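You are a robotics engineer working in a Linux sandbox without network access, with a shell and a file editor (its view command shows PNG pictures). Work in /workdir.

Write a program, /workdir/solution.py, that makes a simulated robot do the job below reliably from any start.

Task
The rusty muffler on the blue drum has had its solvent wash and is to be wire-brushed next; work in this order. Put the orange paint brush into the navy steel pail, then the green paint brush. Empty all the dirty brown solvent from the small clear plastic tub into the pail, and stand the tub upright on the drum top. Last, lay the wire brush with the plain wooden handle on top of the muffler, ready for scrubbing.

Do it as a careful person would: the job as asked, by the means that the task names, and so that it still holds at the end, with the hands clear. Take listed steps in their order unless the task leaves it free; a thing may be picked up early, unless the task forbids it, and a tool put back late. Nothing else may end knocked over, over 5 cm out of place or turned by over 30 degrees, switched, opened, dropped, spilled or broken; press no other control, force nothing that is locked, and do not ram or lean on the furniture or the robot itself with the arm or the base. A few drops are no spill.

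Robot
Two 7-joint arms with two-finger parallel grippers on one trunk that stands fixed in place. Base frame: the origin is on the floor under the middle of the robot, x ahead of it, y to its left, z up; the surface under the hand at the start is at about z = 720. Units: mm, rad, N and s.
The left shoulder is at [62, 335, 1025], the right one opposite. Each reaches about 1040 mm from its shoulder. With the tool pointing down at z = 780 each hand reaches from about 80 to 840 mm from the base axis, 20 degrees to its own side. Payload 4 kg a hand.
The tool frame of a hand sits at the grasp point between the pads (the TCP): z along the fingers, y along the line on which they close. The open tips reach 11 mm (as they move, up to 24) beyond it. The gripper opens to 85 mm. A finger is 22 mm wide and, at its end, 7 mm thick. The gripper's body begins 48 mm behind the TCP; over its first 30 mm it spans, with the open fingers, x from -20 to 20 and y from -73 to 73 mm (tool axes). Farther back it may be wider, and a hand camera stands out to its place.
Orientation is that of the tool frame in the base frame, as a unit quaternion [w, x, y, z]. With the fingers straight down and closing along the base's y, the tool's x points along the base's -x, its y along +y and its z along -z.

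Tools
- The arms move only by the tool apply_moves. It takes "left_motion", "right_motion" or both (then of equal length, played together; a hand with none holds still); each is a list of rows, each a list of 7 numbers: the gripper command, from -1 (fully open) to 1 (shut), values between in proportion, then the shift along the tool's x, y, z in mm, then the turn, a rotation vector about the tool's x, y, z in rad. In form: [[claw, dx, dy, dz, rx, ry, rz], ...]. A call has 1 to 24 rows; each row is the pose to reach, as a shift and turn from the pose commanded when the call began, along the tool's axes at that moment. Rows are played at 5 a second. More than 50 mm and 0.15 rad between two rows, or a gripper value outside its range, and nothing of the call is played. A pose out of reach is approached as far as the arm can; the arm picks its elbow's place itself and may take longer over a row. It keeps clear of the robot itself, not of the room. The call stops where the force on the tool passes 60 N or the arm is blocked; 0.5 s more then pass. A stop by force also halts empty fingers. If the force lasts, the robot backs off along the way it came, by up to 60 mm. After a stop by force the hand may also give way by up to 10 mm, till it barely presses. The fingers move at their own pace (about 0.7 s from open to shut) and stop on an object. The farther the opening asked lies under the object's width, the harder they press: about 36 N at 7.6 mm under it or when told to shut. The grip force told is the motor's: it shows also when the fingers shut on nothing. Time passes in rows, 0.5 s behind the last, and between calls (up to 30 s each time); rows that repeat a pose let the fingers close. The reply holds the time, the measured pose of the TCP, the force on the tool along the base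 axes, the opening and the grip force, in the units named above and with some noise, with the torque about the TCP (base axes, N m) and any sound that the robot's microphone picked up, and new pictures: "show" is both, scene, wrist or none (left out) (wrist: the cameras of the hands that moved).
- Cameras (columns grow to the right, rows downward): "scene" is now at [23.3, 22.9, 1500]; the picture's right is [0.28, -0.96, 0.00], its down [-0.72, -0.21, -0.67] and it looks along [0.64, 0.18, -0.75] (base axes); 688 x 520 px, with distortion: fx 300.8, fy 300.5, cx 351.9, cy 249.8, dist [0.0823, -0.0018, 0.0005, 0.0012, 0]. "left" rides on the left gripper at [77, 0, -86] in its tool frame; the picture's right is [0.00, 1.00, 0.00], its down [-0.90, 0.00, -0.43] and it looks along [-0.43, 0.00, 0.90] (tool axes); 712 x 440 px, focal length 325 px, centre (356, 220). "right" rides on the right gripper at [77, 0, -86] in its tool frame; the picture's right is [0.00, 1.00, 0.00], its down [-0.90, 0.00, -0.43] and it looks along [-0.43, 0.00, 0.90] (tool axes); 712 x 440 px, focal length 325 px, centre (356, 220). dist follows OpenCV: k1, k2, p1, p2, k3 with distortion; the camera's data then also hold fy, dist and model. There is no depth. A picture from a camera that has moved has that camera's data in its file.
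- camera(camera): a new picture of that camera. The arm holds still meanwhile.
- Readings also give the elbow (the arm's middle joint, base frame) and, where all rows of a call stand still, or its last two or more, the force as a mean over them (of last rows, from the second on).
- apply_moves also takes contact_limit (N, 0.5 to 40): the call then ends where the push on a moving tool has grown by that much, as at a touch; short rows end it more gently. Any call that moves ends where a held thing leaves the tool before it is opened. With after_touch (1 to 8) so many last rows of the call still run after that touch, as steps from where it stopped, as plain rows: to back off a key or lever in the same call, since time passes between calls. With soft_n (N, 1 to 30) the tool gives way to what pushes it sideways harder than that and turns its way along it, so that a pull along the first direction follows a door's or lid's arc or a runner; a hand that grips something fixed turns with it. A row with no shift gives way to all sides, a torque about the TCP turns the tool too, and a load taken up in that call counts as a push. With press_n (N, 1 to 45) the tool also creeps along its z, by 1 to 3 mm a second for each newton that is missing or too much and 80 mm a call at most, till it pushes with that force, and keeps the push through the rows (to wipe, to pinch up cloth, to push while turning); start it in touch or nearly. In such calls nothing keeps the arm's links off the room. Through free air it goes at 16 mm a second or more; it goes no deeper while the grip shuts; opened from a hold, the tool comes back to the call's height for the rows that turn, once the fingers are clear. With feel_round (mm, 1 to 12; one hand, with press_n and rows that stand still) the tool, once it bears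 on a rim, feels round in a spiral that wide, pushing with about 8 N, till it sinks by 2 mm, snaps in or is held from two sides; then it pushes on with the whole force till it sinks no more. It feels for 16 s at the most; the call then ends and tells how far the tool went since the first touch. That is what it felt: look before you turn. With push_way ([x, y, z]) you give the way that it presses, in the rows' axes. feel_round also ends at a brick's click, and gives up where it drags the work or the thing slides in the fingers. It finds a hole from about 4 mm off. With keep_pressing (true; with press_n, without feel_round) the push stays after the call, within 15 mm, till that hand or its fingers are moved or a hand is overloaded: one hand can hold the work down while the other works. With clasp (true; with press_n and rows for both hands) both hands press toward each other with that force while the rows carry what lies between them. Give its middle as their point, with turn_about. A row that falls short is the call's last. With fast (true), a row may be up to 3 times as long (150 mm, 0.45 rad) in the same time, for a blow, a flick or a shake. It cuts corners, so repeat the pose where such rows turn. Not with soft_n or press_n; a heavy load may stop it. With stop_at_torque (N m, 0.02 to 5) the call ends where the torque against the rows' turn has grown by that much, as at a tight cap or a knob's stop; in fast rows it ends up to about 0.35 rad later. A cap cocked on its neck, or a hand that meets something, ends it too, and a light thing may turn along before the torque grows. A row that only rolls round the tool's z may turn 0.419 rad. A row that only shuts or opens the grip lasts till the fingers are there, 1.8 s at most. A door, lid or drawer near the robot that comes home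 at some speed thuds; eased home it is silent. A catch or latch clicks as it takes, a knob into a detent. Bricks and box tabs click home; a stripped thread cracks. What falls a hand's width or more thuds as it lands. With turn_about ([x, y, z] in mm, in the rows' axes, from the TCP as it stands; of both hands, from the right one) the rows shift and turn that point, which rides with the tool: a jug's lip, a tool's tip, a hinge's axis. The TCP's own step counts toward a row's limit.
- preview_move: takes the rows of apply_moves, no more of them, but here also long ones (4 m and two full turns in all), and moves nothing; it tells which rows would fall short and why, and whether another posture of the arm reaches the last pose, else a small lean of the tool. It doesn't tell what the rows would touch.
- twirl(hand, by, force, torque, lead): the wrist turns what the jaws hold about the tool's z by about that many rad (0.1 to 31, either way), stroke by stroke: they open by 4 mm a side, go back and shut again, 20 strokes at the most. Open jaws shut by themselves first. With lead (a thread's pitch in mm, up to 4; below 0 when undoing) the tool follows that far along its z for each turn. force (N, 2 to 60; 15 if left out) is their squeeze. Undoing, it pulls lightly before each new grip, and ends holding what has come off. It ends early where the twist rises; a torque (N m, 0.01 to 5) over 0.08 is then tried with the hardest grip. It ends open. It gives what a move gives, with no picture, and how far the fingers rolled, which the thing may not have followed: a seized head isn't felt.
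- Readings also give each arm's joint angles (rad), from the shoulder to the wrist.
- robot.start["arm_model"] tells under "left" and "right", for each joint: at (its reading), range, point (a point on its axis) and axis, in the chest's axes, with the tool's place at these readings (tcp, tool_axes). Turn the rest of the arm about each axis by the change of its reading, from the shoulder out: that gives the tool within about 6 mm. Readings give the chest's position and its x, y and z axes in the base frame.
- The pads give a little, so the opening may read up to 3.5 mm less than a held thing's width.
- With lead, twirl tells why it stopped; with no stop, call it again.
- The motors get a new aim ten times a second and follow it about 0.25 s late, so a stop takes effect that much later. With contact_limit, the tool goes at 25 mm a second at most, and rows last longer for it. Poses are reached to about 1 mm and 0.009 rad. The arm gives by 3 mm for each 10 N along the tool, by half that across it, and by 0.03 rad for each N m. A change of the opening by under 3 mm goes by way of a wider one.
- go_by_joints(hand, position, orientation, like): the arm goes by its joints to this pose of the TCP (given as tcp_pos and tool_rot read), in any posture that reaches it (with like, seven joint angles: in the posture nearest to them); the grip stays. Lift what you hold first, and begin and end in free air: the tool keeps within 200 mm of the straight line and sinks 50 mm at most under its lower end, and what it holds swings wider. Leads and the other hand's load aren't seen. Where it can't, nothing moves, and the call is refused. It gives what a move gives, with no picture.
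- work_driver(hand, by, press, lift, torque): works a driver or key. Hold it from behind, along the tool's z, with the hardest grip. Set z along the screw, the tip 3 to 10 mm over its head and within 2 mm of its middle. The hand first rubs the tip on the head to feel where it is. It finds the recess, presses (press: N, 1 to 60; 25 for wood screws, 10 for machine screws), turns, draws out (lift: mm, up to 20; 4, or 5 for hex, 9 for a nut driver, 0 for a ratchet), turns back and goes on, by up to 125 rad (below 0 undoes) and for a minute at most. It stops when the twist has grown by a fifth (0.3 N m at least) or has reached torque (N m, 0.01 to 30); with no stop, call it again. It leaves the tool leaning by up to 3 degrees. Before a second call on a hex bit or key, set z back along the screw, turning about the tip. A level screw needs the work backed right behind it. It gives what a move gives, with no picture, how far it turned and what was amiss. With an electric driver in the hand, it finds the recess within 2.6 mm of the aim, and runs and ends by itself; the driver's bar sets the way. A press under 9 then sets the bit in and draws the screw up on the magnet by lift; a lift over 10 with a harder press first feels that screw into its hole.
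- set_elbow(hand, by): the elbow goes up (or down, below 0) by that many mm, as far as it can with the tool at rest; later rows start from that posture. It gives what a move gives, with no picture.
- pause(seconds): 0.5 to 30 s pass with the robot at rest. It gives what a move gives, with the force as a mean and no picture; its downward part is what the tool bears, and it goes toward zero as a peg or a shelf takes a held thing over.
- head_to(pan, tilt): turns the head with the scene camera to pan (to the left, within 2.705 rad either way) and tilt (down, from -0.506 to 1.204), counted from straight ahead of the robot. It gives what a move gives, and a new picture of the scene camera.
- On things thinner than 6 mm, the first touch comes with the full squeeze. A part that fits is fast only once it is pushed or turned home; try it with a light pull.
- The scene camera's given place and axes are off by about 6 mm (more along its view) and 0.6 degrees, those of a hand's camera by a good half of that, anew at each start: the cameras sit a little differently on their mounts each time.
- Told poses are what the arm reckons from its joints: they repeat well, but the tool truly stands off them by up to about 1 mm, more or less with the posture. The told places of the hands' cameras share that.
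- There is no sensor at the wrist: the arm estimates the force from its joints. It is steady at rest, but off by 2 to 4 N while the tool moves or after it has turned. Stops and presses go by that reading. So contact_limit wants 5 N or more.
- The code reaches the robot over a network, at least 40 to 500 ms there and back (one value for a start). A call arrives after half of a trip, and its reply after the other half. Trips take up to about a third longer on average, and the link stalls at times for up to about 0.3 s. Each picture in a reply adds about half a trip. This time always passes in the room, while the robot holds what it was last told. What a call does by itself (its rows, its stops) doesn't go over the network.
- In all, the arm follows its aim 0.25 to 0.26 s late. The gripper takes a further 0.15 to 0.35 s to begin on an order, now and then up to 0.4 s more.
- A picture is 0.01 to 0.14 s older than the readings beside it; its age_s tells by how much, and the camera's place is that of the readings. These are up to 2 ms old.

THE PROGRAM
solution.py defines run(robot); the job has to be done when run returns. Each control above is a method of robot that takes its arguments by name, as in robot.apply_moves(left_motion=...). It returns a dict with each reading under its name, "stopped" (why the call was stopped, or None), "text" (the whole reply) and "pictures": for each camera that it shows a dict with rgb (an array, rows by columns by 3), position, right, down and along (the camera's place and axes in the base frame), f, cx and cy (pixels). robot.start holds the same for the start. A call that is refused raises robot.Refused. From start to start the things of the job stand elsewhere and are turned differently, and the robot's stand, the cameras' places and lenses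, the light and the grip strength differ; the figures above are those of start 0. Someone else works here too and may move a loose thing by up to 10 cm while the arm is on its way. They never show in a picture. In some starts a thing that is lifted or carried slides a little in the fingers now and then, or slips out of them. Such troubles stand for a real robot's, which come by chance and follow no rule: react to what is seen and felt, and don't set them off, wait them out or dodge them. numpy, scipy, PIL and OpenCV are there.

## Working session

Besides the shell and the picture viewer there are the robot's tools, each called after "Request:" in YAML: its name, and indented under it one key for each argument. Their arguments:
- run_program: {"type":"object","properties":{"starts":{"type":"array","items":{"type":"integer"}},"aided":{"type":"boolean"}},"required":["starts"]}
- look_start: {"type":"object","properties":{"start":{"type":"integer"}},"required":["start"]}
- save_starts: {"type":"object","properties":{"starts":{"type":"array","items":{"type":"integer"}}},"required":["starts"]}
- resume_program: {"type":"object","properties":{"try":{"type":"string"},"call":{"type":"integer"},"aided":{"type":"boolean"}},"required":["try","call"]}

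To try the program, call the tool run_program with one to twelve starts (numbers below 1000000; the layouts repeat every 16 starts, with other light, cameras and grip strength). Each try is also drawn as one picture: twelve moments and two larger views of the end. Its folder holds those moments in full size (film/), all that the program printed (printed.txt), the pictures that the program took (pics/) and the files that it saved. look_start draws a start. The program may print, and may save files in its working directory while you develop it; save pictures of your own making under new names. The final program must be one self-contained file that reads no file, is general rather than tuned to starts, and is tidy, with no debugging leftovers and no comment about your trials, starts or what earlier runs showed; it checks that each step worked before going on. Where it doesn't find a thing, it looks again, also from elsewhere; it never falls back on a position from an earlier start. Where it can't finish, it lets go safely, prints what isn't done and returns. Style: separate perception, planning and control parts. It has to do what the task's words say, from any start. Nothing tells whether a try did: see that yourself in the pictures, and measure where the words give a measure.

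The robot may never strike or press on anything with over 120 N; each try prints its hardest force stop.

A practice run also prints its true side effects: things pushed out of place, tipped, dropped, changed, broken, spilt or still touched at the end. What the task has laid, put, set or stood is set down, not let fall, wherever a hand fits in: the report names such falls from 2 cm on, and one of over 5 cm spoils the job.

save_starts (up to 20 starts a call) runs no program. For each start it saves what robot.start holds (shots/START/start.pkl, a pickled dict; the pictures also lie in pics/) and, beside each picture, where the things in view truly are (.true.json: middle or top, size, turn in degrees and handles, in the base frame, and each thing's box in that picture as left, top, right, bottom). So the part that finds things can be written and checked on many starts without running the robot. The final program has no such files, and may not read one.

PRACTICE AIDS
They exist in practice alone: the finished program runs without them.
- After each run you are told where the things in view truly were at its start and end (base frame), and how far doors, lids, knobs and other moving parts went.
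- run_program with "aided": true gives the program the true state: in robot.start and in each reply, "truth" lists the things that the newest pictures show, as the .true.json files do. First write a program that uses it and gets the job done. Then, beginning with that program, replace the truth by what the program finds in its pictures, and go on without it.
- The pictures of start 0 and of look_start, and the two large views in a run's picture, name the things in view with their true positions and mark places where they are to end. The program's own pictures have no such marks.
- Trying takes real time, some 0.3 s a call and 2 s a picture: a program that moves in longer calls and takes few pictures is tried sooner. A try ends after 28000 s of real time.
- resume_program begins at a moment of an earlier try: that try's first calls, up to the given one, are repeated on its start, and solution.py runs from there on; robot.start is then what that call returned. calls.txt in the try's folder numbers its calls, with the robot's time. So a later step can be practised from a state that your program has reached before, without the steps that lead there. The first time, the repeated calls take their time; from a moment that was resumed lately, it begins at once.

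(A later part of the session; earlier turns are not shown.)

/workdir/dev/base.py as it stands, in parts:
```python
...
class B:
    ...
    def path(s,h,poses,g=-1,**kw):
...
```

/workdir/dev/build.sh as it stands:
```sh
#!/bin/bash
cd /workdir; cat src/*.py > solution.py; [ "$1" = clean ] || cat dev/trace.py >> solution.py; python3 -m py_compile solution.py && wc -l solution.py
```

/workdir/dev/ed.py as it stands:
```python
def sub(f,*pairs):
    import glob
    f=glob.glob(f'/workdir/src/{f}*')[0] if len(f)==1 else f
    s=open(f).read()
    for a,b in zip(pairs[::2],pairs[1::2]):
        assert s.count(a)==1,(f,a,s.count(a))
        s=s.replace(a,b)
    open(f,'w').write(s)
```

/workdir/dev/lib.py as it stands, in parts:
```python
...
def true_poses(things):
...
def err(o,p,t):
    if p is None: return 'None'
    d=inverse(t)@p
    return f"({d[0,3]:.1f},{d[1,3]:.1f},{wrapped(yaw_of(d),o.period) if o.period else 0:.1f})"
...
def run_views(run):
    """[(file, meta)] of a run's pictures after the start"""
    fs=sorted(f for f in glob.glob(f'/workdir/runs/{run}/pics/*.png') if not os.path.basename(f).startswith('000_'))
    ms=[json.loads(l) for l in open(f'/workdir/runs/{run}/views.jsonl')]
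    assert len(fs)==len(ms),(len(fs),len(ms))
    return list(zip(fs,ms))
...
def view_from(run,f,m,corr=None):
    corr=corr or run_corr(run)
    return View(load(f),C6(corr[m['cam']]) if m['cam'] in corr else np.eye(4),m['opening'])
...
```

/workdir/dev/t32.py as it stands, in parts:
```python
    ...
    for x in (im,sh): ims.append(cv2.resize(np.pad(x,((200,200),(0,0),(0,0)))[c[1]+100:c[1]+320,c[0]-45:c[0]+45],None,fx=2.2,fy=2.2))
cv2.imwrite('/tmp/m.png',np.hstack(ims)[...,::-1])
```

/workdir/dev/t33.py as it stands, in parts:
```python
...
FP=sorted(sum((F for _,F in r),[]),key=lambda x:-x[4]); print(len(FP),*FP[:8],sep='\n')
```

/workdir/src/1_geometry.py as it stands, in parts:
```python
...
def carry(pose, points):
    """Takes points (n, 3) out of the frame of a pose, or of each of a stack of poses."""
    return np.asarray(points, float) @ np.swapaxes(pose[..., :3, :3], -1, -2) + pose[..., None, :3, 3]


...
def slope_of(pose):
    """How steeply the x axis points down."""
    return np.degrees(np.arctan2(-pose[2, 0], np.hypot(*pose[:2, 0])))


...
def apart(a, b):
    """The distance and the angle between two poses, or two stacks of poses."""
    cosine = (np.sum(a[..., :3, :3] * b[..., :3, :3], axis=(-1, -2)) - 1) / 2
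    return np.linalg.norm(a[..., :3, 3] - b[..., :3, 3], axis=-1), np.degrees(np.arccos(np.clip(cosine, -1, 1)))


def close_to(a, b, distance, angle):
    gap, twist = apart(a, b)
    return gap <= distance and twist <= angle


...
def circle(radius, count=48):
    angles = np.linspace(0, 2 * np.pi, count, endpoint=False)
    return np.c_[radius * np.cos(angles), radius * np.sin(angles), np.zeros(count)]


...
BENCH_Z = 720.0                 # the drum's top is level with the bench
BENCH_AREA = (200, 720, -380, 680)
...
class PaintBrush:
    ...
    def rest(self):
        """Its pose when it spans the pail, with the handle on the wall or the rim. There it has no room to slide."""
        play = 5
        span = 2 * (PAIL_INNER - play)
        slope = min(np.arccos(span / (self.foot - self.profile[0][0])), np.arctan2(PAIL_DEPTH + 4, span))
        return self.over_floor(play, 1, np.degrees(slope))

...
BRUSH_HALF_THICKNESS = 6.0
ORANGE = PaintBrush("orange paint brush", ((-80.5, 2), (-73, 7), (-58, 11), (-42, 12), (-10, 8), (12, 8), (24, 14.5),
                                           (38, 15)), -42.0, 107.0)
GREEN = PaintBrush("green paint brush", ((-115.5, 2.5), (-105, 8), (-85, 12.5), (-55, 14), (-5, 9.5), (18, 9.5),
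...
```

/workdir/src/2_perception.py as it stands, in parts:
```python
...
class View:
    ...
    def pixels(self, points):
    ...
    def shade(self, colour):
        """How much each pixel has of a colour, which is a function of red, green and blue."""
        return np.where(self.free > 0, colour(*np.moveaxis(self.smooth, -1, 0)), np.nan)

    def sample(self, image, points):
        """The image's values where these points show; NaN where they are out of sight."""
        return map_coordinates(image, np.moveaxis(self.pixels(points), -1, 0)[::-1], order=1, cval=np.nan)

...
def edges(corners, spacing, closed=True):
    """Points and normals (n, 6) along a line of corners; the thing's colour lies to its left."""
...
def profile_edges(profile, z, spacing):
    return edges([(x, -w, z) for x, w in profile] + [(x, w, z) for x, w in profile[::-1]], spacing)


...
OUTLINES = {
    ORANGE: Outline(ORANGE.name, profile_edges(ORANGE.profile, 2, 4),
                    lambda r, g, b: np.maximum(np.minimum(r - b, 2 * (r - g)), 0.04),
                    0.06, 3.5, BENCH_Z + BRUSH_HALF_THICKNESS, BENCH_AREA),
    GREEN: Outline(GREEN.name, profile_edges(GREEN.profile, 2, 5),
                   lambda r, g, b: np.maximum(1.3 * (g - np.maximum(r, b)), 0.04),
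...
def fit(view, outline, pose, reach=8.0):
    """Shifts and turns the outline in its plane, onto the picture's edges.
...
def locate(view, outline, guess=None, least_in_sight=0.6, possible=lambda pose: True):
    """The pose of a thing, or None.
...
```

```bash
cd /workdir && cat src/4_control.py src/5_job.py; cat dev/t33.py
```

```text
# ======================================================================================
# Control
# ======================================================================================

FULL_OPENING = 85.0
MOST_ROWS = 24
# A pace is the mean mm and degrees for each row.
BRISK, STEADY, GENTLE, CREEPING, POURING = (30, 5.0), (20, 3.0), (6, 1.5), (2, 1.0), (10, 1.6)
TOUCH_FORCE = 6.0
HEAD_TILT_LIMIT = 1.2


class Hand:
    """Moves one hand and keeps its newest readings."""

    def __init__(self, robot, side):
        self.robot, self.side = robot, side
        self.arm = Arm(robot.start, side)
        self.readings = robot.start
        self.correction = None          # of the camera's pose, once it is known
        self.asked_opening = FULL_OPENING
        self.held_width = None          # the opening on what the fingers hold
        self.free_opening = FULL_OPENING        # the opening before the last grip
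        self.trail = []                 # the poses since then

    @property
    def pose(self):
        pose = shift(*self.readings[f"{self.side}_tcp_pos"])
        pose[:3, :3] = Rotation.from_quat(np.roll(self.readings[f"{self.side}_tool_rot"], -1)).as_matrix()
        return pose

    @property
    def joints(self):
        return np.array(self.readings[f"{self.side}_joint angles"])

    @property
    def opening(self):
        return self.readings[f"{self.side}_opening"]

    @property
    def holding(self):
        return self.held_width is not None

    def look(self):
        picture = self.robot.camera(camera=self.side)["pictures"][self.side]
        return View(picture, np.eye(4) if self.correction is None else self.correction, self.opening)

    def best(self, options):
        """The best of the options from where the arm stands."""
        way = best_from_here(options, self.pose, self.joints)
        if way is None:
            raise Setback(f"the {self.side} arm has no way on from its posture")
        return way

    def _play(self, poses, **limits):
        """Plays one row for each pose. Gives why the call was stopped, or None."""
        steps = inverse(self.pose) @ np.array(poses)
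        claw = np.full(len(steps), 1 - 2 * self.asked_opening / FULL_OPENING)
        rows = np.c_[claw, steps[:, :3, 3], Rotation.from_matrix(steps[:, :3, :3]).as_rotvec()].round(5)
        self.readings = self.robot.apply_moves(**{f"{self.side}_motion": rows.tolist()}, **limits)
        stopped = self.readings["stopped"]
        self.trail += poses[:np.add(*apart(np.array(poses), self.pose)).argmin() + 1]
        if self.holding and (self.opening < 0.35 * self.held_width or "left the tool" in (stopped or "")):
            self.held_width = None
            raise Setback("it slipped out of the fingers")
        return stopped

    def _follow(self, path, pace, **limits):
        """Goes through the path's poses, easing in and out of each call. Gives why it was stopped, or None."""
        keys = np.array([self.pose] + list(path))
        gaps, twists = apart(keys[:-1], keys[1:])
        marks = np.r_[0, np.cumsum(np.maximum(gaps / pace[0], twists / pace[1]) + 1e-6)]
        calls = int(np.ceil(marks[-1] / MOST_ROWS))
        times = np.linspace(0, 1, max(2, int(np.ceil(marks[-1] / calls))) + 1)[1:]
        for call in range(calls):
            places = np.interp((call + times ** 2 * (3 - 2 * times)) / calls * marks[-1], marks, range(len(marks)))
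            legs = np.minimum(places.astype(int), len(keys) - 2)
            poses = [blend(keys[leg], keys[leg + 1], place - leg) for leg, place in zip(legs, places)]
            stopped = self._play(poses, **limits)
            if stopped:
                return stopped
            if not close_to(self.pose, poses[-1], 12, 4):
                raise Setback(f"the {self.side} arm fell short")
        return None

    def move(self, *path, pace=BRISK):
        stopped = self._follow(path, pace)
        if stopped:
            raise Setback(stopped)

    def feel_to(self, goal, pace=CREEPING, near=14.0):
        """Creeps to the goal or to a touch, and gives the distance that is left.

        The force reading wanders, so a stop counts as a touch only near the goal, or if the next try gets no farther.
        """
        left = np.inf
        for _ in range(4):
            stopped = self._follow([goal], pace, contact_limit=TOUCH_FORCE)
            before, left = left, apart(self.pose, goal)[0]
            if not stopped or before - left < 4 or left < near:
                break
        return left

    def swing(self, pose, joints):
        """Takes the empty hand through free air to a pose, in the given posture."""
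        self.rise()
        turned = np.roll(Rotation.from_matrix(pose[:3, :3]).as_quat(), 1)
        try:
            self.readings = self.robot.go_by_joints(hand=self.side, position=pose[:3, 3].tolist(),
                                                    orientation=turned.tolist(), like=joints.tolist())
        except self.robot.Refused:
            self.move(pose)
        if not close_to(self.pose, pose, 12, 4):
            raise Setback(f"the {self.side} arm didn't get there")

    def rise(self):
        """Goes up till the fingers are over the pail's rim, and on to the safe height."""
        lift = SAFE_Z - self.pose[2, 3]
        if lift > 10:
            inward = -turn(z=self.arm.bearing_to(self.pose))[:2, 0]
            up = at_height(self.pose, max(self.pose[2, 3], PAIL_RIM_Z + 50))
            options = [Option(self.arm, [up, shift(*inward * back, lift) @ self.pose], abs(back) / 200)
                       for back in (60, 0, 120, -60)]
            self.move(*(best_from_here(options, self.pose, self.joints) or options[0]).path)

    def open_to(self, opening):
        if opening != self.asked_opening:
            self.asked_opening, self.held_width = opening, None
            self._play([self.pose] * 2)

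    def grip(self, narrowest, widest):
        """Shuts the fingers on a thing whose width lies in this range."""
        self.free_opening = self.asked_opening
        self.open_to(0.0)
        self.wait(0.4)
        if not narrowest <= self.opening <= widest:
            raise Setback(f"the fingers shut to {self.opening} mm")
        self.held_width, self.trail = self.opening, [self.pose]

    def let_go(self, opening):
        """Opens the fingers a little and draws them off the thing."""
        self.open_to(opening)
        self.move(self.pose @ shift(z=-25), pace=GENTLE)

    def set_down(self, pose, opening):
        """Lowers the held thing to this pose and on till it bears, and lets go of it there."""
        if self.feel_to(shift(z=-15) @ pose, near=32) < 2:
            raise Setback("nothing bears it there")
        self.let_go(opening)

    def put_back(self):
        """Takes the held thing back the way it came, and sets it down."""
        origin, *way = self.trail
        self.move(*[pose for pose in way[::-1] if not close_to(pose, origin, 25, 10)], shift(z=25) @ origin,
                  pace=STEADY)
        self.feel_to(origin)
        self.let_go(self.free_opening)

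    def wait(self, seconds):
        self._play([self.pose] * round(5 * seconds))


# ======================================================================================
# The job
# ======================================================================================

ATTEMPTS = 8


class Job:
    """Does the steps and checks them, and keeps track of where the things are."""

    def __init__(self, robot):
        self.robot = robot
        self.hands = {side: Hand(robot, side) for side in ("left", "right")}
        self.arms = [hand.arm for hand in self.hands.values()]
        self.hand = self.hands["left"]  # the one at work
        self.parked = set()
        self.view = None                # the newest overview
        self.seen = {}                  # the newest pose of each outline
        self.doubtful = set()           # the outlines that may have moved since
        self.in_pail = {}               # the spheres of each brush in the pail, in the pail's frame
        self.vain_grips = []            # the tool's poses at which it didn't get hold of a thing
        self.poured = False

    @property
    def other_hand(self):
        return self.hands["left" if self.hand.side == "right" else "right"]

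    # ---- Looking

    def update(self, view, outline, least_in_sight=0.7):
        """Takes a thing's pose from a view, if it shows there."""
        def possible(pose):
            return outline is not TUB or tub_fits(pose, self.seen[DRUM], self.seen[MUFFLER])

        pose = locate(view, outline, self.seen.get(outline), 0.4 if outline is DRUM else least_in_sight, possible)
        if pose is None and outline in self.seen:
            pose = locate(view, outline, None, 0.75, possible)
        if pose is not None:
            self.seen[outline] = pose if outline.period else shift(*pose[:3, 3])
            self.doubtful.discard(outline)
        return pose is not None

    def head_view(self, point):
        sight = np.subtract(point, self.robot.start["pictures"]["scene"]["position"])
        tilt = min(np.arctan2(-sight[2], np.hypot(*sight[:2])), HEAD_TILT_LIMIT)
        reply = self.robot.head_to(pan=float(np.arctan2(sight[1], sight[0])), tilt=float(tilt))
        return View(reply["pictures"]["scene"])

    def view_of(self, hand, point, distance, turns=(0, -30, 30, -60, 60)):
        """Takes the empty hand to where it sees a point, and looks."""
        yaws = hand.arm.bearing_to(shift(*point)) + np.array(turns)
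        self.begin(view_options(hand.arm, point, distance, yaws), "there is no view of the place")
        hand.open_to(FULL_OPENING)
        self.view = hand.look()
        return self.view

    def views_for(self, outline):
        """The newest overview, then views of where a thing was last seen, then views from all over its area."""
        if self.view:
            yield self.view
        x0, x1, y0, y1 = outline.area
        if outline not in self.seen:
            self.update(self.head_view(((x0 + x1) / 2, (y0 + y1) / 2, BENCH_Z)), outline)
        places = [self.seen[outline][:3, 3]] * 2 if outline in self.seen else []
        places += [(x0 + (x1 - x0) * x, y0 + (y1 - y0) * y, outline.z)
                   for x, y in ((0.45, 0.3), (0.45, 0.7), (0.3, 0.5), (0.6, 0.5))]
        for count, place in enumerate(places):
            hand = self.hands["left" if place[1] > 200 else "right"]
            yield self.view_of(hand, place, *((380, (0, -25, 25)) if count % 2 == 0 else (440, (-45, 45, 20))))

    def find(self, *outlines):
        """Looks for a thing that has one of these outlines, and gives its pose."""
        for view in self.views_for(outlines[0]):
            for outline in outlines:
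                if self.update(view, outline):
                    self.seen.update(dict.fromkeys(outlines, self.seen[outline]))
                    return self.seen[outline]
        raise Failure(f"the {outlines[0].name} can't be found")

    def pose_of(self, outline):
        """A thing's pose. It is looked for if that is unknown or in doubt."""
        return self.find(outline) if outline in self.doubtful or outline not in self.seen else self.seen[outline]

    def watch(self, outline):
        """Renews a thing's pose with both hands where they are."""
        cameras = self.hand.look, self.other_hand.look, lambda: self.head_view(self.seen[outline][:3, 3])
        if not any(self.update(look(), outline, least_in_sight=0.25) for look in cameras):
            raise Setback(f"the {outline.name} is out of sight")
        return self.seen[outline]

    def around(self, outline):
        """The spheres of the other things that lie about."""
        return np.vstack([np.zeros((0, 4))] + [placed(self.seen[other], spheres) for other, spheres in SHAPES.items()
                                               if other is not outline and other in self.seen])

    def calibrate(self, hand):
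        """Finds how the hand's camera sits, from views of the bench from several sides."""
        side = np.sign(hand.arm.shoulder[1])
        views = []
        for x, aside, yaw, pitch in ((480, 260, -80, 0), (480, 20, -30, 10), (580, 240, 30, 15), (570, 40, 80, 0)):
            pose = viewpoint((x, 110 + side * aside, BENCH_Z), side * yaw, pitch, 400)
            self.begin([Option(hand.arm, [at_height(pose, SAFE_Z)] * 2)], "there is no view of the bench")
            views.append(hand.look())
        hand.correction = mount_correction(views)
        for view in views:
            view.pose = view.told if hand.correction is None else view.told @ hand.correction
        return views

    def survey(self):
        """Calibrates the hands' cameras, and takes a first look at the drum and at the things on the bench."""
        self.update(View(self.robot.start["pictures"]["scene"]), DRUM)
        views = [view for hand in self.hands.values() for view in self.calibrate(hand)]
        for outline in (PAIL, *OUTLINES.values()):
            any(self.update(view, outline) for view in views[::-1])

    def survey_drum(self):
        """Looks down on the drum and finds the things on it."""
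        self.view_of(self.hands["right"], self.pose_of(DRUM)[:3, 3] + [-80, -95, 0], 450, (0, -15))
        self.update(self.view, DRUM)
        self.update(self.view, WIRE_BRUSH, least_in_sight=0.55)
        self.find(MUFFLER)
        self.find(TUB)

    # ---- Moving

    def park(self, hand):
        """Takes a hand out of the other's way, to where its camera overlooks the bench."""
        if hand not in self.parked:
            side = np.sign(hand.arm.shoulder[1])
            pose = shift(400, 80 + 540 * side, 1140) @ pointing(90 * side, -8)
            hand.swing(pose, hand.arm.postures(pose)[0])
            hand.open_to(FULL_OPENING)
            self.parked.add(hand)

    def begin(self, options, complaint):
        """Chooses an option, and takes its empty hand to the second pose of the path."""
        option = best_from_any_posture(avoiding(options, self.vain_grips))
        if option is None:
            raise Setback(complaint)
        self.hand = self.hands[option.arm.side]
        self.park(self.other_hand)
        self.parked.discard(self.hand)
        self.hand.swing(option.path[0], option.joints)
        if not close_to(*option.path[:2], 1, 1):
            self.hand.move(option.path[1])
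        return option.choice

    def take(self, outline, grasp, opening, widths):
        """Brings the open fingers round a thing, with a fresh look before each stage, and grips it."""
        hand = self.hand
        hand.open_to(opening)
        self.vain_grips.append(self.seen[outline] @ grasp)
        for stage in ("hover", "touch", "trim"):
            pose = locate(hand.look(), outline, self.seen[outline], least_in_sight=0.2)
            if pose is None or not close_to(pose, self.seen[outline], *((40, 15) if stage == "hover" else (20, 8))):
                raise Setback(f"the {outline.name} isn't where it was")
            self.seen[outline] = pose
            if stage == "hover":
                hand.move(backed_off(pose @ grasp, 45), pace=STEADY)
            elif not close_to(hand.pose, pose @ grasp, 2.5, 2) and hand.feel_to(pose @ grasp) > 5:
                raise Setback(f"the fingers met something at the {outline.name}")
        hand.grip(*widths)
        self.vain_grips.pop()

    def bring(self, target, options_for):
        """Takes the held thing over a target, and after it if it has moved. Gives the poses to finish with."""
        for _ in range(ATTEMPTS):
            planned_for = self.seen[target]
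            way = self.hand.best(options_for(planned_for))
            self.hand.move(*way.path[:1 - len(way.choice)], pace=STEADY)
            if close_to(self.watch(target), planned_for, 20, 10):
                return way.choice
        raise Setback(f"the {target.name} doesn't stay in place")

    def stand_down(self):
        """Sets down what is held, frees the fingers and takes the hand up. All that was seen is then in doubt."""
        hand = self.hand
        if hand.holding:
            try:
                hand.put_back()
            except Setback:
                if hand.holding:
                    hand.feel_to(at_height(hand.pose, BENCH_Z + PINCH_DEPTH), GENTLE)
        hand.open_to(hand.asked_opening or min(hand.free_opening, hand.opening + 16))
        hand.rise()
        self.doubt_all()

    def doubt_all(self):
        self.view, self.doubtful = None, set(self.seen) - {DRUM}

    def achieve(self, act, is_done):
        """Tries a step until a look shows that it is done."""
        for _ in range(ATTEMPTS):
            try:
                act()
                reason = "the result doesn't show"
            except Setback as setback:
                reason = setback
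                self.stand_down()
            if is_done():
                return
            self.doubt_all()
            print(f"Trying again: {reason}.")
        raise Failure(reason)

    # ---- The paint brushes

    def inside(self):
        """The spheres of what is in the pail, in its frame."""
        return np.vstack([np.zeros((0, 4)), *self.in_pail.values()])

    def lift_brush(self, brush, grasp, opening):
        """Grips a paint brush and lifts it off the bench. Gives the grasp that it got."""
        outline = OUTLINES[brush]
        self.take(outline, grasp, opening, widths=(8, 34))
        along = (inverse(self.seen[outline]) @ self.hand.pose)[0, 3]
        self.hand.move(shift(z=BRUSH_LIFT) @ self.hand.pose, pace=GENTLE)
        return shift(x=along - grasp[0, 3]) @ grasp

    def free_brush(self, brush, bench):
        """Moves an awkwardly lying paint brush to where it can be taken."""
        outline = OUTLINES[brush]
        options = brush_freeing_options(self.arms, brush, self.seen[outline], bench, self.inside())
        grasp, opening, place = self.begin(options, f"no hand can get at the {brush.name}")
        down = place @ self.lift_brush(brush, grasp, opening)
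        self.hand.move(shift(z=BRUSH_LIFT) @ down, pace=STEADY)
        self.seen[outline] = place
        self.hand.set_down(down, BRUSH_OPENING)

    def take_brush(self, brush):
        """Lifts a paint brush with a grasp that fits into the pail. Gives the grasp."""
        outline = OUTLINES[brush]
        bench = Bench(self.pose_of(PAIL), self.pose_of(DRUM), self.around(outline))
        if not can_take(self.arms, brush, self.pose_of(outline), bench, self.inside()):
            self.free_brush(brush, bench)
        options = brush_pick_options(self.arms, brush, self.seen[outline], bench, self.inside())
        return self.lift_brush(brush, self.begin(options, "no hand can take it to the pail"), BRUSH_OPENING)

    def put_brush(self, brush):
        """Takes a paint brush to the pail and lowers it till its bristles bear on the floor."""
        grasp = self.take_brush(brush)
        hand = self.hand
        finishes = brush_finishes(brush, grasp, self.inside())
        finish = self.bring(PAIL, lambda pail: brush_carry_options(hand.arm, hand.pose @ inverse(grasp), grasp,
                                                                   pail, finishes))
        hand.move(self.seen[PAIL] @ finish[0], pace=GENTLE)
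        for pose in finish[1:-1]:
            pail = self.seen[PAIL]
            if hand.feel_to(pail @ pose, GENTLE) > 15:
                raise Setback("it met something on the way into the pail")
            self.update(hand.look(), PAIL, least_in_sight=0.25)
            if not close_to(self.seen[PAIL], pail, 20, 1):
                raise Setback("the pail has moved")
        if hand.feel_to(self.seen[PAIL] @ finish[-1]) > 25:
            raise Setback("it doesn't get down to the pail's floor")
        hand.let_go(BRUSH_RELEASE)

    def brush_is_in(self, brush):
        """Looks into the pail, and notes how the brush lies there."""
        self.view_of(self.hand, self.seen[PAIL][:3, 3], 300, range(0, 360, 60))
        pail = self.find(PAIL)
        heading = heading_in_pail(self.view, brush, pail)
        if heading is not None:
            self.in_pail[brush] = placed(turn(z=heading) @ brush.rest(), brush.spheres())
            self.seen.pop(OUTLINES[brush], None)
        return heading is not None

    # ---- The tub

    def top(self):
        """The height that the tub has to keep above, over the pail."""
        return PAIL_RIM_Z + top_of(self.inside())

    def tub_stands(self, arm, hold):
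        return tub_stand_options(arm, self.seen[TUB], hold.grasp, self.seen[DRUM], self.around(TUB), self.top())

    def take_tub(self):
        """Lifts the tub off the drum. Gives the hold."""
        pail = self.pose_of(PAIL)
        self.survey_drum()
        grips = tub_grip_options(self.arms, self.seen[TUB], self.top(), self.around(TUB))
        options = followed_by(grips, lambda grip: self.tub_stands(grip.arm, grip.choice) if self.poured
                              else pour_options(grip.arm, grip.choice, pail, self.inside()))
        hold = self.begin(options, "no hand can take the tub where it has to go")
        self.take(TUB, hold.grasp, TUB_OPENING, widths=(1.2, 8))
        lifted, away = tub_lift_path(self.hand.pose, self.top())
        self.hand.move(lifted, pace=GENTLE)
        self.hand.move(away, pace=STEADY)
        return hold

    def pour(self, hold):
        """Tips the tub over one corner into the pail, lets it drain and rights it."""
        hand = self.hand
        finish = self.bring(PAIL, lambda pail: pour_options(hand.arm, hold, pail, self.inside()))
        path = [self.seen[PAIL] @ pose for pose in finish]
        hand.move(*path[:FLOW_BEGINS + 1], pace=STEADY)
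        hand.move(*path[FLOW_BEGINS:FLOW_ENDS + 1], pace=POURING)
        hand.move(*path[FLOW_ENDS:], pace=STEADY)
        self.poured = True
        hand.wait(1.6)
        hand.move(*path[::-1])

    def stand_tub(self, hold):
        hand = self.hand
        way = hand.best(self.tub_stands(hand.arm, hold))
        away, above, down = way.path
        hand.move(away)
        hand.move(above, pace=STEADY)
        self.seen[TUB] = way.choice
        hand.set_down(down, TUB_OPENING)
        hand.move(backed_off(down, 110), pace=STEADY)

    def empty_tub(self):
        hold = self.take_tub()
        if not self.poured:
            self.pour(hold)
        self.stand_tub(hold)

    def tub_is_done(self):
        """Whether a look shows the tub empty and upright on the drum."""
        if self.poured:
            self.survey_drum()
            self.poured = not holds_solvent(self.view, self.seen[TUB])
        return self.poured and stands_upright(self.seen[TUB]) and room_on_drum(self.seen[TUB], self.seen[DRUM]) > -2

    # ---- The wire brush

    def measure_wire_brush(self):
        """Finds how it lies, from a look straight down and one from aside. Gives the outline that it shows."""
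        guess = self.find(*WIRE_OUTLINES)
        views = [self.view_of(self.hand, guess[:3, 3], 350)]
        self.hand.move(*self.hand.best(orbit_options(self.hand.arm, self.hand.pose, guess)).path)
        views.append(self.hand.look())
        outlines, poses = zip(*(locate_wire_brush(view, guess) for view in views))
        if None in outlines:
            raise Setback("the wire brush isn't where it was")
        pose = triangulated(views, poses)
        if not (0 < pose[2, 3] - BENCH_Z < 120 and abs(slope_of(pose)) < 30):
            raise Setback("the two looks at the wire brush disagree")
        self.seen.update(dict.fromkeys(WIRE_OUTLINES, pose))
        return outlines[0]

    def lay_wire_brush(self):
        """Takes the wire brush by its wood and sets it down on the muffler's box."""
        muffler = self.pose_of(MUFFLER)
        outline = self.measure_wire_brush()
        grips = wire_grip_options(self.arms, outline, self.seen[outline], self.seen[DRUM], self.around(WIRE_BRUSH))
        options = followed_by(grips, lambda grip: wire_lay_options(grip.arm, grip.path[-1], grip.choice, muffler))
        grasp = self.begin(options, "no hand can take it to the muffler")
        hand = self.hand
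        self.take(outline, grasp, WIRE_OPENING, widths=(8, 46))
        _, rest = self.bring(MUFFLER, lambda muffler: wire_lay_options(hand.arm, hand.pose, grasp, muffler))
        hand.set_down(self.seen[MUFFLER] @ rest, WIRE_OPENING)

    def wire_brush_is_laid(self):
        """Whether a look shows the wire brush on the muffler's box."""
        self.view_of(self.hand, self.seen[MUFFLER][:3, 3], 380)
        aim = self.find(MUFFLER) @ ON_MUFFLER
        _, brush = locate_wire_brush(self.view, aim)
        return brush is not None and apart(brush, aim)[0] < 75


def run(robot):
    job = Job(robot)
    steps = [(f"put the {brush.name} into the pail", partial(job.put_brush, brush), partial(job.brush_is_in, brush))
             for brush in (ORANGE, GREEN)]
    steps += [("empty the tub into the pail and stand it on the drum", job.empty_tub, job.tub_is_done),
              ("lay the wire brush on the muffler", job.lay_wire_brush, job.wire_brush_is_laid)]
    try:
        job.survey()
        while steps:
            job.achieve(*steps[0][1:])
            steps.pop(0)
        print("Done.")
    except (Failure, robot.Refused) as failure:
        print(f"Stopped: {failure}. Not done: {'; '.join(step[0] for step in steps)}.")
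    with suppress(Failure, robot.Refused):
        job.stand_down()
from lib import *
from dataclasses import replace
from multiprocessing import Pool
import collections
def one(run):
    R=collections.defaultdict(list); FP=[]
    try: vs=run_views(run)
    except Exception: return R,FP
    for f,m in vs:
        w=m['where']
        if m['cam']=='scene' or not ('calibrate' in w or ('take' in w and 'put_brush' in w) or 'views_for' in w): continue
        v=view_from(run,f,m); T=true_poses([t for t in m['truth'] if 'paint brush' in t['name']])
        for b,o in OUTLINES.items():
            n=replace(o,slack=3.5,enough=0.6)
            if o in T and T[o][2,3]<730:
                for k,x in(('old',o),('new',n)):
                    p,a,c=fit(v,x,T[o])
                    if a>(0.2 if np.linalg.norm(T[o][:2,3]-m['tcp'][:2])<70 else 0.7): R[b.name[:5],k].append(c/a)
            if 'take' not in w:
                p=locate(v,n,None,0.7)
                if p is not None and (o not in T or not close_to(p,T[o],12,6)):
                    _,a,c=fit(v,n,p); FP.append((run,os.path.basename(f),b.name[:5],p[:2,3].round().tolist(),round(float(c/a),2),err(o,p,T[o]) if o in T else None))
    return dict(R),FP
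runs=[os.path.basename(d) for p in('013','017','018','034') for d in glob.glob(f'/workdir/runs/{p}_*')]
with Pool(2) as p: r=p.map(one,runs)
bins=[0,.5,.6,.7,.75,.8,.85,.9,.95,1.01]; print(bins)
for k in sorted({k for R,_ in r for k in R}): print(k,np.histogram(sum((R.get(k,[]) for R,_ in r),[]),bins)[0])
FP=sorted(sum((F for _,F in r),[]),key=lambda x:-x[4]); print(len(FP),*FP[:8],sep='\n')
```

```bash
cd /workdir && python3 - <<'E'
import sys; sys.path.insert(0,'dev')
s=open('src/2_perception.py').read()
old="0.06, 3.5, BENCH_Z + BRUSH_HALF_THICKNESS, BENCH_AREA),"
assert s.count(old)==2
s=s.replace(old,"0.06, 3.5, BENCH_Z + BRUSH_HALF_THICKNESS, BENCH_AREA, slack=3.5),")
open('src/2_perception.py','w').write(s)
t=open('dev/t33.py').read()
t=t.replace("FP.append((run,","FP.append((bool(o in T and T[o][2,3]>730),run,").replace("FP=sorted(sum((F for _,F in r),[]),key=lambda x:-x[4]); print(len(FP),*FP[:8],sep='\\n')","FP=sorted(sum((F for _,F in r),[]),key=lambda x:-x[5]); print(len(FP),*[x for x in FP if not x[0]][:6],*[x for x in FP if x[0]][:4],sep='\\n')")
open('dev/t33.py','w').write(t)
E
dev/build.sh clean; cd dev && timeout 550 python3 t33.py
```

```text
1560 solution.py
[0, 0.5, 0.6, 0.7, 0.75, 0.8, 0.85, 0.9, 0.95, 1.01]
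('green', 'new') [  0   0   0   0   0   0  11  11 340]
('green', 'old') [  0   0   0   0   0   0  11  11 340]
('orang', 'new') [  0   0   0   0   0   0   2   2 292]
('orang', 'old') [  0   0   0   0   0   0   2   2 292]
70
(False, '013_start19', '022_right.png', 'orang', [692.0, -99.0], 0.79, '(148.9,191.9,153.0)')
(False, '013_start19', '017_right.png', 'orang', [697.0, -103.0], 0.7, '(152.3,197.3,152.8)')
(False, '018_start39', '012_left.png', 'orang', [656.0, -294.0], 0.69, '(-240.3,-344.4,-38.9)')
(False, '017_start31', '016_right.png', 'orang', [442.0, -19.0], 0.65, '(-9.2,-1.1,179.0)')
(False, '018_start38', '004_left.png', 'orang', [293.0, 462.0], 0.65, '(346.3,333.1,-17.8)')
(False, '034_start54', '004_left.png', 'orang', [292.0, 461.0], 0.63, '(345.3,334.0,-18.1)')
(True, '013_start20', '086_left.png', 'orang', [361.0, 334.0], 1.0, '(-3.8,1.7,-0.1)')
(True, '013_start20', '101_left.png', 'orang', [361.0, 334.0], 1.0, '(-3.6,1.4,0.3)')
(True, '013_start20', '122_left.png', 'orang', [361.0, 334.0], 1.0, '(-3.6,1.8,-0.0)')
(True, '013_start13', '080_left.png', 'orang', [346.0, 281.0], 1.0, '(-2.8,1.2,-0.6)')
```

```bash
cd /workdir/dev && cat > t34.py <<'E'
from lib import *
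from dataclasses import replace
run='013_start19'
for f,m in run_views(run):
    if os.path.basename(f) in ('022_right.png','017_right.png'):
        v=view_from(run,f,m); o=OUTLINES[ORANGE]
        print(m['where'])
        for s in (2.5,3,3.5):
            n=replace(o,slack=s,enough=0.5); p=locate(v,n,None,0.7); print(s,p[:2,3].round(),np.round(fit(v,n,p)[1:],2))
        im=v.rgb[...,::-1].copy()
        for q in v.pixels(carry(p,o.edges[:,:3])): cv2.circle(im,tuple(int(x) for x in q),1,(0,255,0),-1)
        sh=v.shade(o.colour); print('inside colour',np.nanmedian(v.sample(sh,carry(p,o.edges[:,:3]*[0.9,0.3,1]))))
        cv2.imwrite('/tmp/m.png',im)
E
python3 t34.py
```

```text
['survey', 'calibrate', 'look']Traceback (most recent call last):
  File "/workdir/dev/t34.py", line 9, in <module>
    n=replace(o,slack=s,enough=0.5); p=locate(v,n,None,0.7); print(s,p[:2,3].round(),np.round(fit(v,n,p)[1:],2))
                                                                     ~^^^^^^
TypeError: 'NoneType' object is not subscriptable
```

View /tmp/m.png

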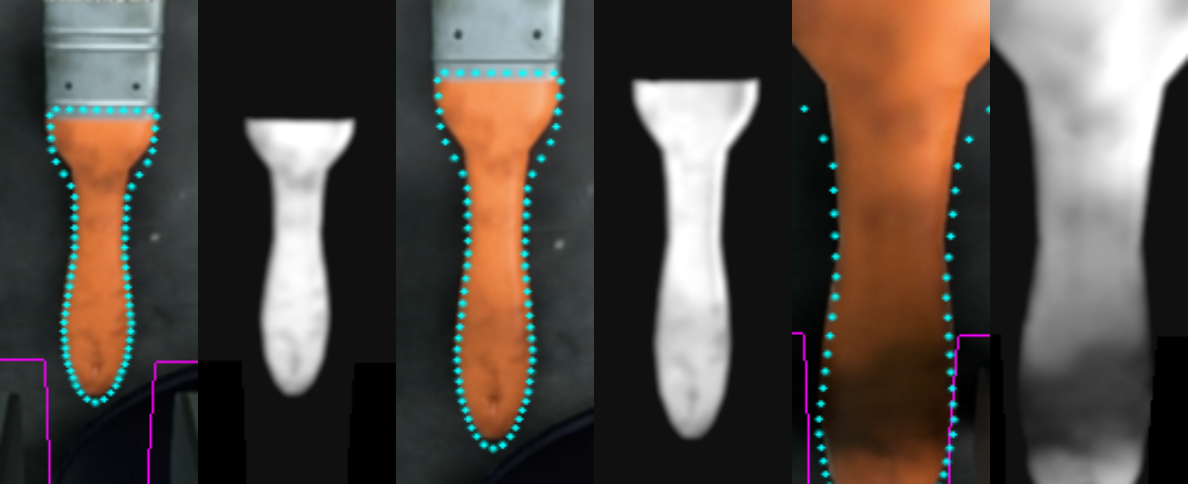

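```bash
cd /workdir/dev && cat > t34.py <<'E'
from lib import *
from dataclasses import replace
run='013_start19'
for f,m in run_views(run):
    if os.path.basename(f) in ('022_right.png','017_right.png'):
        v=view_from(run,f,m); o=OUTLINES[ORANGE]
        p=locate(v,replace(o,enough=0.5),None,0.7)
        for s in (2.5,3,3.5):
            n=replace(o,slack=s); print(s,p[:2,3].round(),np.round(fit(v,n,p)[1:],2))
        im=v.rgb[...,::-1].copy()
        for q in v.pixels(carry(p,o.edges[:,:3])): cv2.circle(im,tuple(int(x) for x in q),1,(0,255,0),-1)
        sh=v.shade(o.colour); print('inside colour',np.nanmedian(v.sample(sh,carry(p,o.edges[:,:3]*[0.9,0.3,1]))))
        cv2.imwrite('/tmp/m.png',im)
E
python3 t34.py
```

```text
2.5 [ 697. -103.] [1.  0.5]
3 [ 697. -103.] [1.  0.6]
3.5 [ 697. -103.] [1.  0.7]
inside colour 0.15230764
2.5 [692. -99.] [1.  0.6]
3 [692. -99.] [1.  0.7]
3.5 [692. -99.] [1.  0.8]
inside colour 0.14494942
```

View /tmp/m.png

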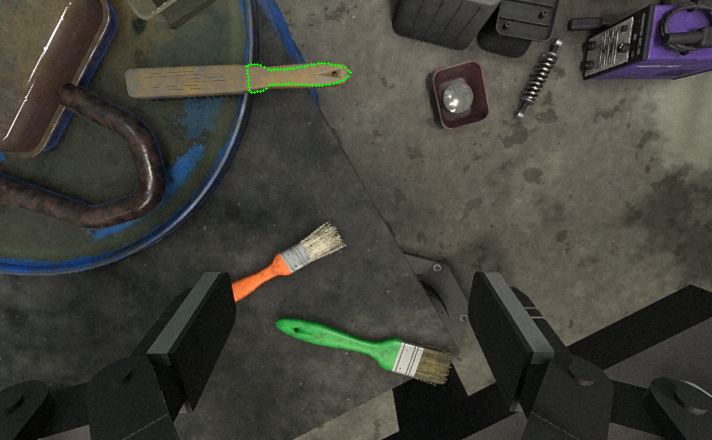

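```bash
cd /workdir/dev && ls ../runs | tail -8 && cat > t35.py <<'E'
from lib import *
from dataclasses import replace
from multiprocessing import Pool
import collections
o=OUTLINES[ORANGE]
prof=((-79.5, 2), (-73, 7), (-58, 11), (-42, 12), (-10, 7.5), (14, 7.5), (28, 14), (37, 15))
V={'cur':o,'col':replace(o,colour=lambda r,g,b: np.maximum(np.minimum(r-b,3*(r-1.2*g)),0.04)),}
V['col+prof3']=replace(V['col'],edges=profile_edges(prof,2,4),slack=3)
def one(run):
    R=collections.defaultdict(list); FP=[]
    try: vs=run_views(run)
    except Exception: return R,FP
    for f,m in vs:
        w=m['where']
        if m['cam']=='scene' or not ('calibrate' in w or ('take' in w and 'put_brush' in w) or 'views_for' in w): continue
        if not m.get('truth'): continue
        v=view_from(run,f,m); T=true_poses([t for t in m['truth'] if 'paint brush' in t['name']])
        if o in T and T[o][2,3]>730: continue
        for k,x in V.items():
            if o in T:
                p,a,c=fit(v,x,T[o])
                if a>(0.2 if np.linalg.norm(T[o][:2,3]-m['tcp'][:2])<70 else 0.7): R[k].append(c/a); R[k+' err'].append(float(apart(p,T[o])[0])/10)
            if 'take' not in w and k!='cur':
                n=replace(x,enough=0.5); p=locate(v,n,None,0.7)
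                if p is not None and (o not in T or not close_to(p,T[o],12,6)):
                    _,a,c=fit(v,n,p); FP.append((round(float(c/a),2),k,run,os.path.basename(f),p[:2,3].round().tolist(),err(o,p,T[o]) if o in T else None))
    return dict(R),FP
runs=[os.path.basename(d) for p in('013','017','018','034') for d in glob.glob(f'/workdir/runs/{p}_*')]
with Pool(2) as p: r=p.map(one,runs)
bins=[0,.2,.3,.5,.6,.7,.75,.8,.85,.9,.95,1.01]; print(bins)
for k in sorted({k for R,_ in r for k in R}): print(k,np.histogram(sum((R.get(k,[]) for R,_ in r),[]),bins)[0])
FP=sorted(sum((F for _,F in r),[]),key=lambda x:-x[0]); print(len(FP),*FP[:8],sep='\n')
E
timeout 560 python3 t35.py
```

```text
040_start3003
040_start3004
040_start3005
040_start3006
040_start3007
041_start2010
042_start2010
043_start2010
[0, 0.2, 0.3, 0.5, 0.6, 0.7, 0.75, 0.8, 0.85, 0.9, 0.95, 1.01]
col [  0   0   0   0   1   1   0   5   7  15 267]
col err [147  75  67   6   0   1   0   0   0   0   0]
col+prof3 [  0   0   0   0   1   0   0   1   9  11 274]
col+prof3 err [150  75  67   3   1   0   0   0   0   0   0]
cur [  0   0   0   0   0   0   0   0   2   2 292]
cur err [158  76  58   3   1   0   0   0   0   0   0]
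19
(0.75, 'col', '018_start42', '009_left.png', [551.0, 66.0], '(-66.1,1.5,178.6)')
(0.72, 'col', '018_start39', '012_left.png', [657.0, -294.0], '(-240.8,-344.6,-39.8)')
(0.69, 'col+prof3', '018_start39', '012_left.png', [656.0, -294.0], '(-240.1,-344.3,-39.0)')
(0.65, 'col', '017_start33', '016_right.png', [471.0, -14.0], '(-9.5,0.7,179.5)')
(0.65, 'col', '017_start31', '016_right.png', [442.0, -19.0], '(-9.2,-1.1,179.1)')
(0.63, 'col', '013_start23', '012_left.png', [623.0, -329.0], '(-275.7,-310.9,135.7)')
(0.61, 'col', '013_start15', '016_right.png', [445.0, -18.0], '(-9.7,1.3,178.9)')
(0.61, 'col', '034_start51', '021_right.png', [501.0, 59.0], '(-9.2,1.4,178.9)')
```

```bash
cd /workdir/dev && python3 - <<'E'
t=open('t35.py').read()
a=t.index("V={"); b=t.index("def one")
t=t[:a]+'''prof=((-79.5, 2), (-73, 7), (-58, 11), (-42, 12), (-10, 7.5), (14, 7.5), (28, 14), (37, 15))
V={'prof3':replace(o,edges=profile_edges(prof,2,4),slack=3)}
V['mid']=replace(V['prof3'],colour=lambda r,g,b: np.maximum(np.minimum(r-b,2.5*(r-1.1*g)),0.04))
for run in ('041_start2010','042_start2010','043_start2010'):
    try: vs=run_views(run)
    except Exception as e: print(e); continue
    for f,m in vs:
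        if 'take' in m['where'] and 'free_brush' in m['where']:
            v=view_from(run,f,m); p=locate(v,replace(o,enough=0.6),None,0.2)
            if p is not None: print(run,os.path.basename(f),{k:round(float(np.divide(*fit(v,x,p)[:0:-1])),2) for k,x in {**V,'old':replace(o,slack=2.5)}.items()})
'''+t[b:]
open('t35.py','w').write(t)
E
timeout 570 python3 t35.py
```

```text
(1, 0)
(45, 43)
[0, 0.2, 0.3, 0.5, 0.6, 0.7, 0.75, 0.8, 0.85, 0.9, 0.95, 1.01]
mid [  0   0   0   0   0   0   1   0   3   8 284]
mid err [155  80  56   4   1   0   0   0   0   0   0]
prof3 [  0   0   0   0   0   0   0   0   1   6 289]
prof3 err [162  82  49   2   1   0   0   0   0   0   0]
42
(0.71, 'mid', '018_start39', '012_left.png', [656.0, -293.0], '(-239.8,-344.2,-38.7)')
(0.69, 'prof3', '018_start39', '012_left.png', [656.0, -293.0], '(-239.5,-344.1,-38.0)')
(0.64, 'prof3', '013_start19', '022_right.png', [691.0, -100.0], '(149.7,191.3,153.2)')
(0.62, 'prof3', '018_start38', '004_left.png', [343.0, 496.0], '(390.3,291.7,113.0)')
(0.62, 'prof3', '034_start54', '004_left.png', [292.0, 459.0], '(343.7,334.3,-18.2)')
(0.6, 'prof3', '034_start51', '021_right.png', [501.0, 56.0], '(-6.6,1.3,179.3)')
(0.6, 'mid', '034_start51', '021_right.png', [501.0, 56.0], '(-6.9,1.3,179.5)')
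(0.59, 'mid', '013_start23', '012_left.png', [657.0, -297.0], '(-243.2,-344.7,-42.8)')
```

```bash
cd /workdir/dev && sed -n 1,60p lib.py; ls ../runs/042_start2010/pics | head -30; wc -l ../runs/04[123]_start2010/views.jsonl; cat t32.py 2>/dev/null | head -30
```

```text
import glob,json,pickle,time,sys
from cam import load
exec(''.join(open(f).read() for f in sorted(glob.glob('/workdir/src/*.py'))))
np.set_printoptions(precision=1,suppress=True,linewidth=170)
def true_poses(things):
    o={}
    for t in things:
        x,y,z=t['centre'];n=t['name'];T=shift(x,y,0)@turn(z=t['yaw'])
        if 'orange' in n:o[OUTLINES[ORANGE]]=T@shift(-13.5,0,z)
        if 'green' in n:o[OUTLINES[GREEN]]=T@shift(-6,0,z)
        if 'pail' in n:o[PAIL]=shift(x,y,PAIL_RIM_Z)
        if 'tub' in n:o[SOLVENT]=o[TUB]=T@turn(z=90)@shift(z=z-29)
        if 'wire' in n:o[WIRE_BRUSH]=T@shift(z=z+10)
        if 'muff' in n:o[MUFFLER]=T@turn(z=66)@shift(4,-47,754.5)@turn(z=24);o[DRUM]=shift(x+31,y-36,DRUM_RIM_Z)
    return o
def start_truth(n):
    return true_poses([t for c in('scene','left','right') for t in json.load(open(f'/workdir/shots/{n%16}/pics/000_{c}.true.json'))['things']])
def err(o,p,t):
    if p is None: return 'None'
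    d=inverse(t)@p
    return f"({d[0,3]:.1f},{d[1,3]:.1f},{wrapped(yaw_of(d),o.period) if o.period else 0:.1f})"
def draw(v,items,mask=True):
    im=v.rgb.copy()
    if mask: cv2.drawContours(im,cv2.findContours(v.free,cv2.RETR_LIST,cv2.CHAIN_APPROX_NONE)[0],-1,(255,0,255),1)
    for o,p in items:
        if p is not None:
            for u,w in v.pixels(carry(p,o.edges[:,:3])): cv2.circle(im,(int(u*16),int(w*16)),16,(255,0,0) if o is not OUTLINES[ORANGE] else (0,255,255),-1,cv2.LINE_AA,4)
    return im
import os,re
def run_views(run):
    """[(file, meta)] of a run's pictures after the start"""
    fs=sorted(f for f in glob.glob(f'/workdir/runs/{run}/pics/*.png') if not os.path.basename(f).startswith('000_'))
    ms=[json.loads(l) for l in open(f'/workdir/runs/{run}/views.jsonl')]
    assert len(fs)==len(ms),(len(fs),len(ms))
    return list(zip(fs,ms))
def run_corr(run):
    c=[json.loads(m) for m in re.findall(r'mount_correction (\[.*\])',open(f'/workdir/runs/{run}/log.txt').read())]
    return dict(zip(('left','right'),c))
def C6(c): return shift(*c[:3])@turn(*c[3:6])
def view_from(run,f,m,corr=None):
    corr=corr or run_corr(run)
    return View(load(f),C6(corr[m['cam']]) if m['cam'] in corr else np.eye(4),m['opening'])
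def sheet(ims,cols,path,sc=1.0):
    h=max(i.shape[0] for i in ims);w=max(i.shape[1] for i in ims)
    M=np.zeros((h*((len(ims)+cols-1)//cols),w*cols,3),np.uint8)
    for k,i in enumerate(ims): M[k//cols*h:k//cols*h+i.shape[0],k%cols*w:k%cols*w+i.shape[1]]=i
    cv2.imwrite(path,cv2.resize(M,None,fx=sc,fy=sc,interpolation=cv2.INTER_AREA if sc<1 else cv2.INTER_CUBIC)[...,::-1])
124_right.json
124_right.png
   35 ../runs/041_start2010/views.jsonl
    0 ../runs/042_start2010/views.jsonl
   43 ../runs/043_start2010/views.jsonl
   78 total
from lib import *
run='043_start2010'; o=OUTLINES[ORANGE]; ims=[]
for f,op in (('151',27.3),('170',34.7),('174',34.7)):
    v=View(load(f'/workdir/runs/{run}/pics/{f}_right.png'),C6(run_corr(run)['right']),op)
    p,a,b=fit(v,o,shift(521,93,726)@turn(z=-92.5)); print(p[:3,3],a,b)
    c=v.pixels(p[None,:3,3])[0].astype(int)
    im=draw(v,[(o,p)]); sh=np.nan_to_num(v.shade(o.colour)); sh=np.repeat((np.clip(sh*400,0,255)).astype(np.uint8)[...,None],3,2)
    for x in (im,sh): ims.append(cv2.resize(np.pad(x,((200,200),(0,0),(0,0)))[c[1]+100:c[1]+320,c[0]-45:c[0]+45],None,fx=2.2,fy=2.2))
cv2.imwrite('/tmp/m.png',np.hstack(ims)[...,::-1])
```

```bash
cd /workdir && python3 - <<'E'
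import sys; sys.path.insert(0,'dev')
from ed import sub
sub('1','''((-80.5, 2), (-73, 7), (-58, 11), (-42, 12), (-10, 8), (12, 8), (24, 14.5),
                                           (38, 15)), -42.0, 107.0)''','''((-79.5, 2), (-73, 7), (-58, 11), (-42, 12), (-10, 7.5), (14, 7.5), (28, 14),
                                           (37, 15)), -42.0, 107.0)''')
s=open('src/2_perception.py').read()
s=s.replace("BENCH_AREA, slack=3.5),","BENCH_AREA, slack=3),")
open('src/2_perception.py','w').write(s)
E
cd dev && python3 t32.py; python3 -c "
from lib import *
print(slope_of(ORANGE.rest()), np.degrees(np.arccos(174/187.5)))"
```

```text
[522.   95.8 726. ] 1.0 0.9855072463768116
[522.1  95.3 726. ] 1.0 0.9855072463768116
[522.3  96.1 726. ] 0.6811594202898551 0.6666666666666666
21.096444720110256 21.874832716361876
```

```bash
cd /workdir && sed -i 's/((-79.5, 2), (-73, 7)/((-80.5, 2), (-73, 7)/' src/1_geometry.py && (cd dev && python3 t32.py) && awk 'length>120' src/*.py; dev/build.sh clean && cp solution.py /tmp/clean_v3.py; python3 -m pyflakes solution.py 2>&1 | head; python3 - <<'E'
import re,collections
s=open('/workdir/solution.py').read()
names=set(re.findall(r'def (\w+)',s))|set(re.findall(r'\b([A-Z][A-Z_]{2,})\b',s))
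c=collections.Counter(re.findall(r'\w+',s)); print([n for n in names if c[n]<2])
E
```

```text
[522.   95.9 726. ] 1.0 0.9710144927536232
[522.1  95.4 726. ] 1.0 0.9565217391304348
[522.4  96.  726. ] 0.6956521739130435 0.6666666666666666
1560 solution.py
python3.13: No module named pyflakes
['TM_CCOEFF_NORMED', 'run']
```

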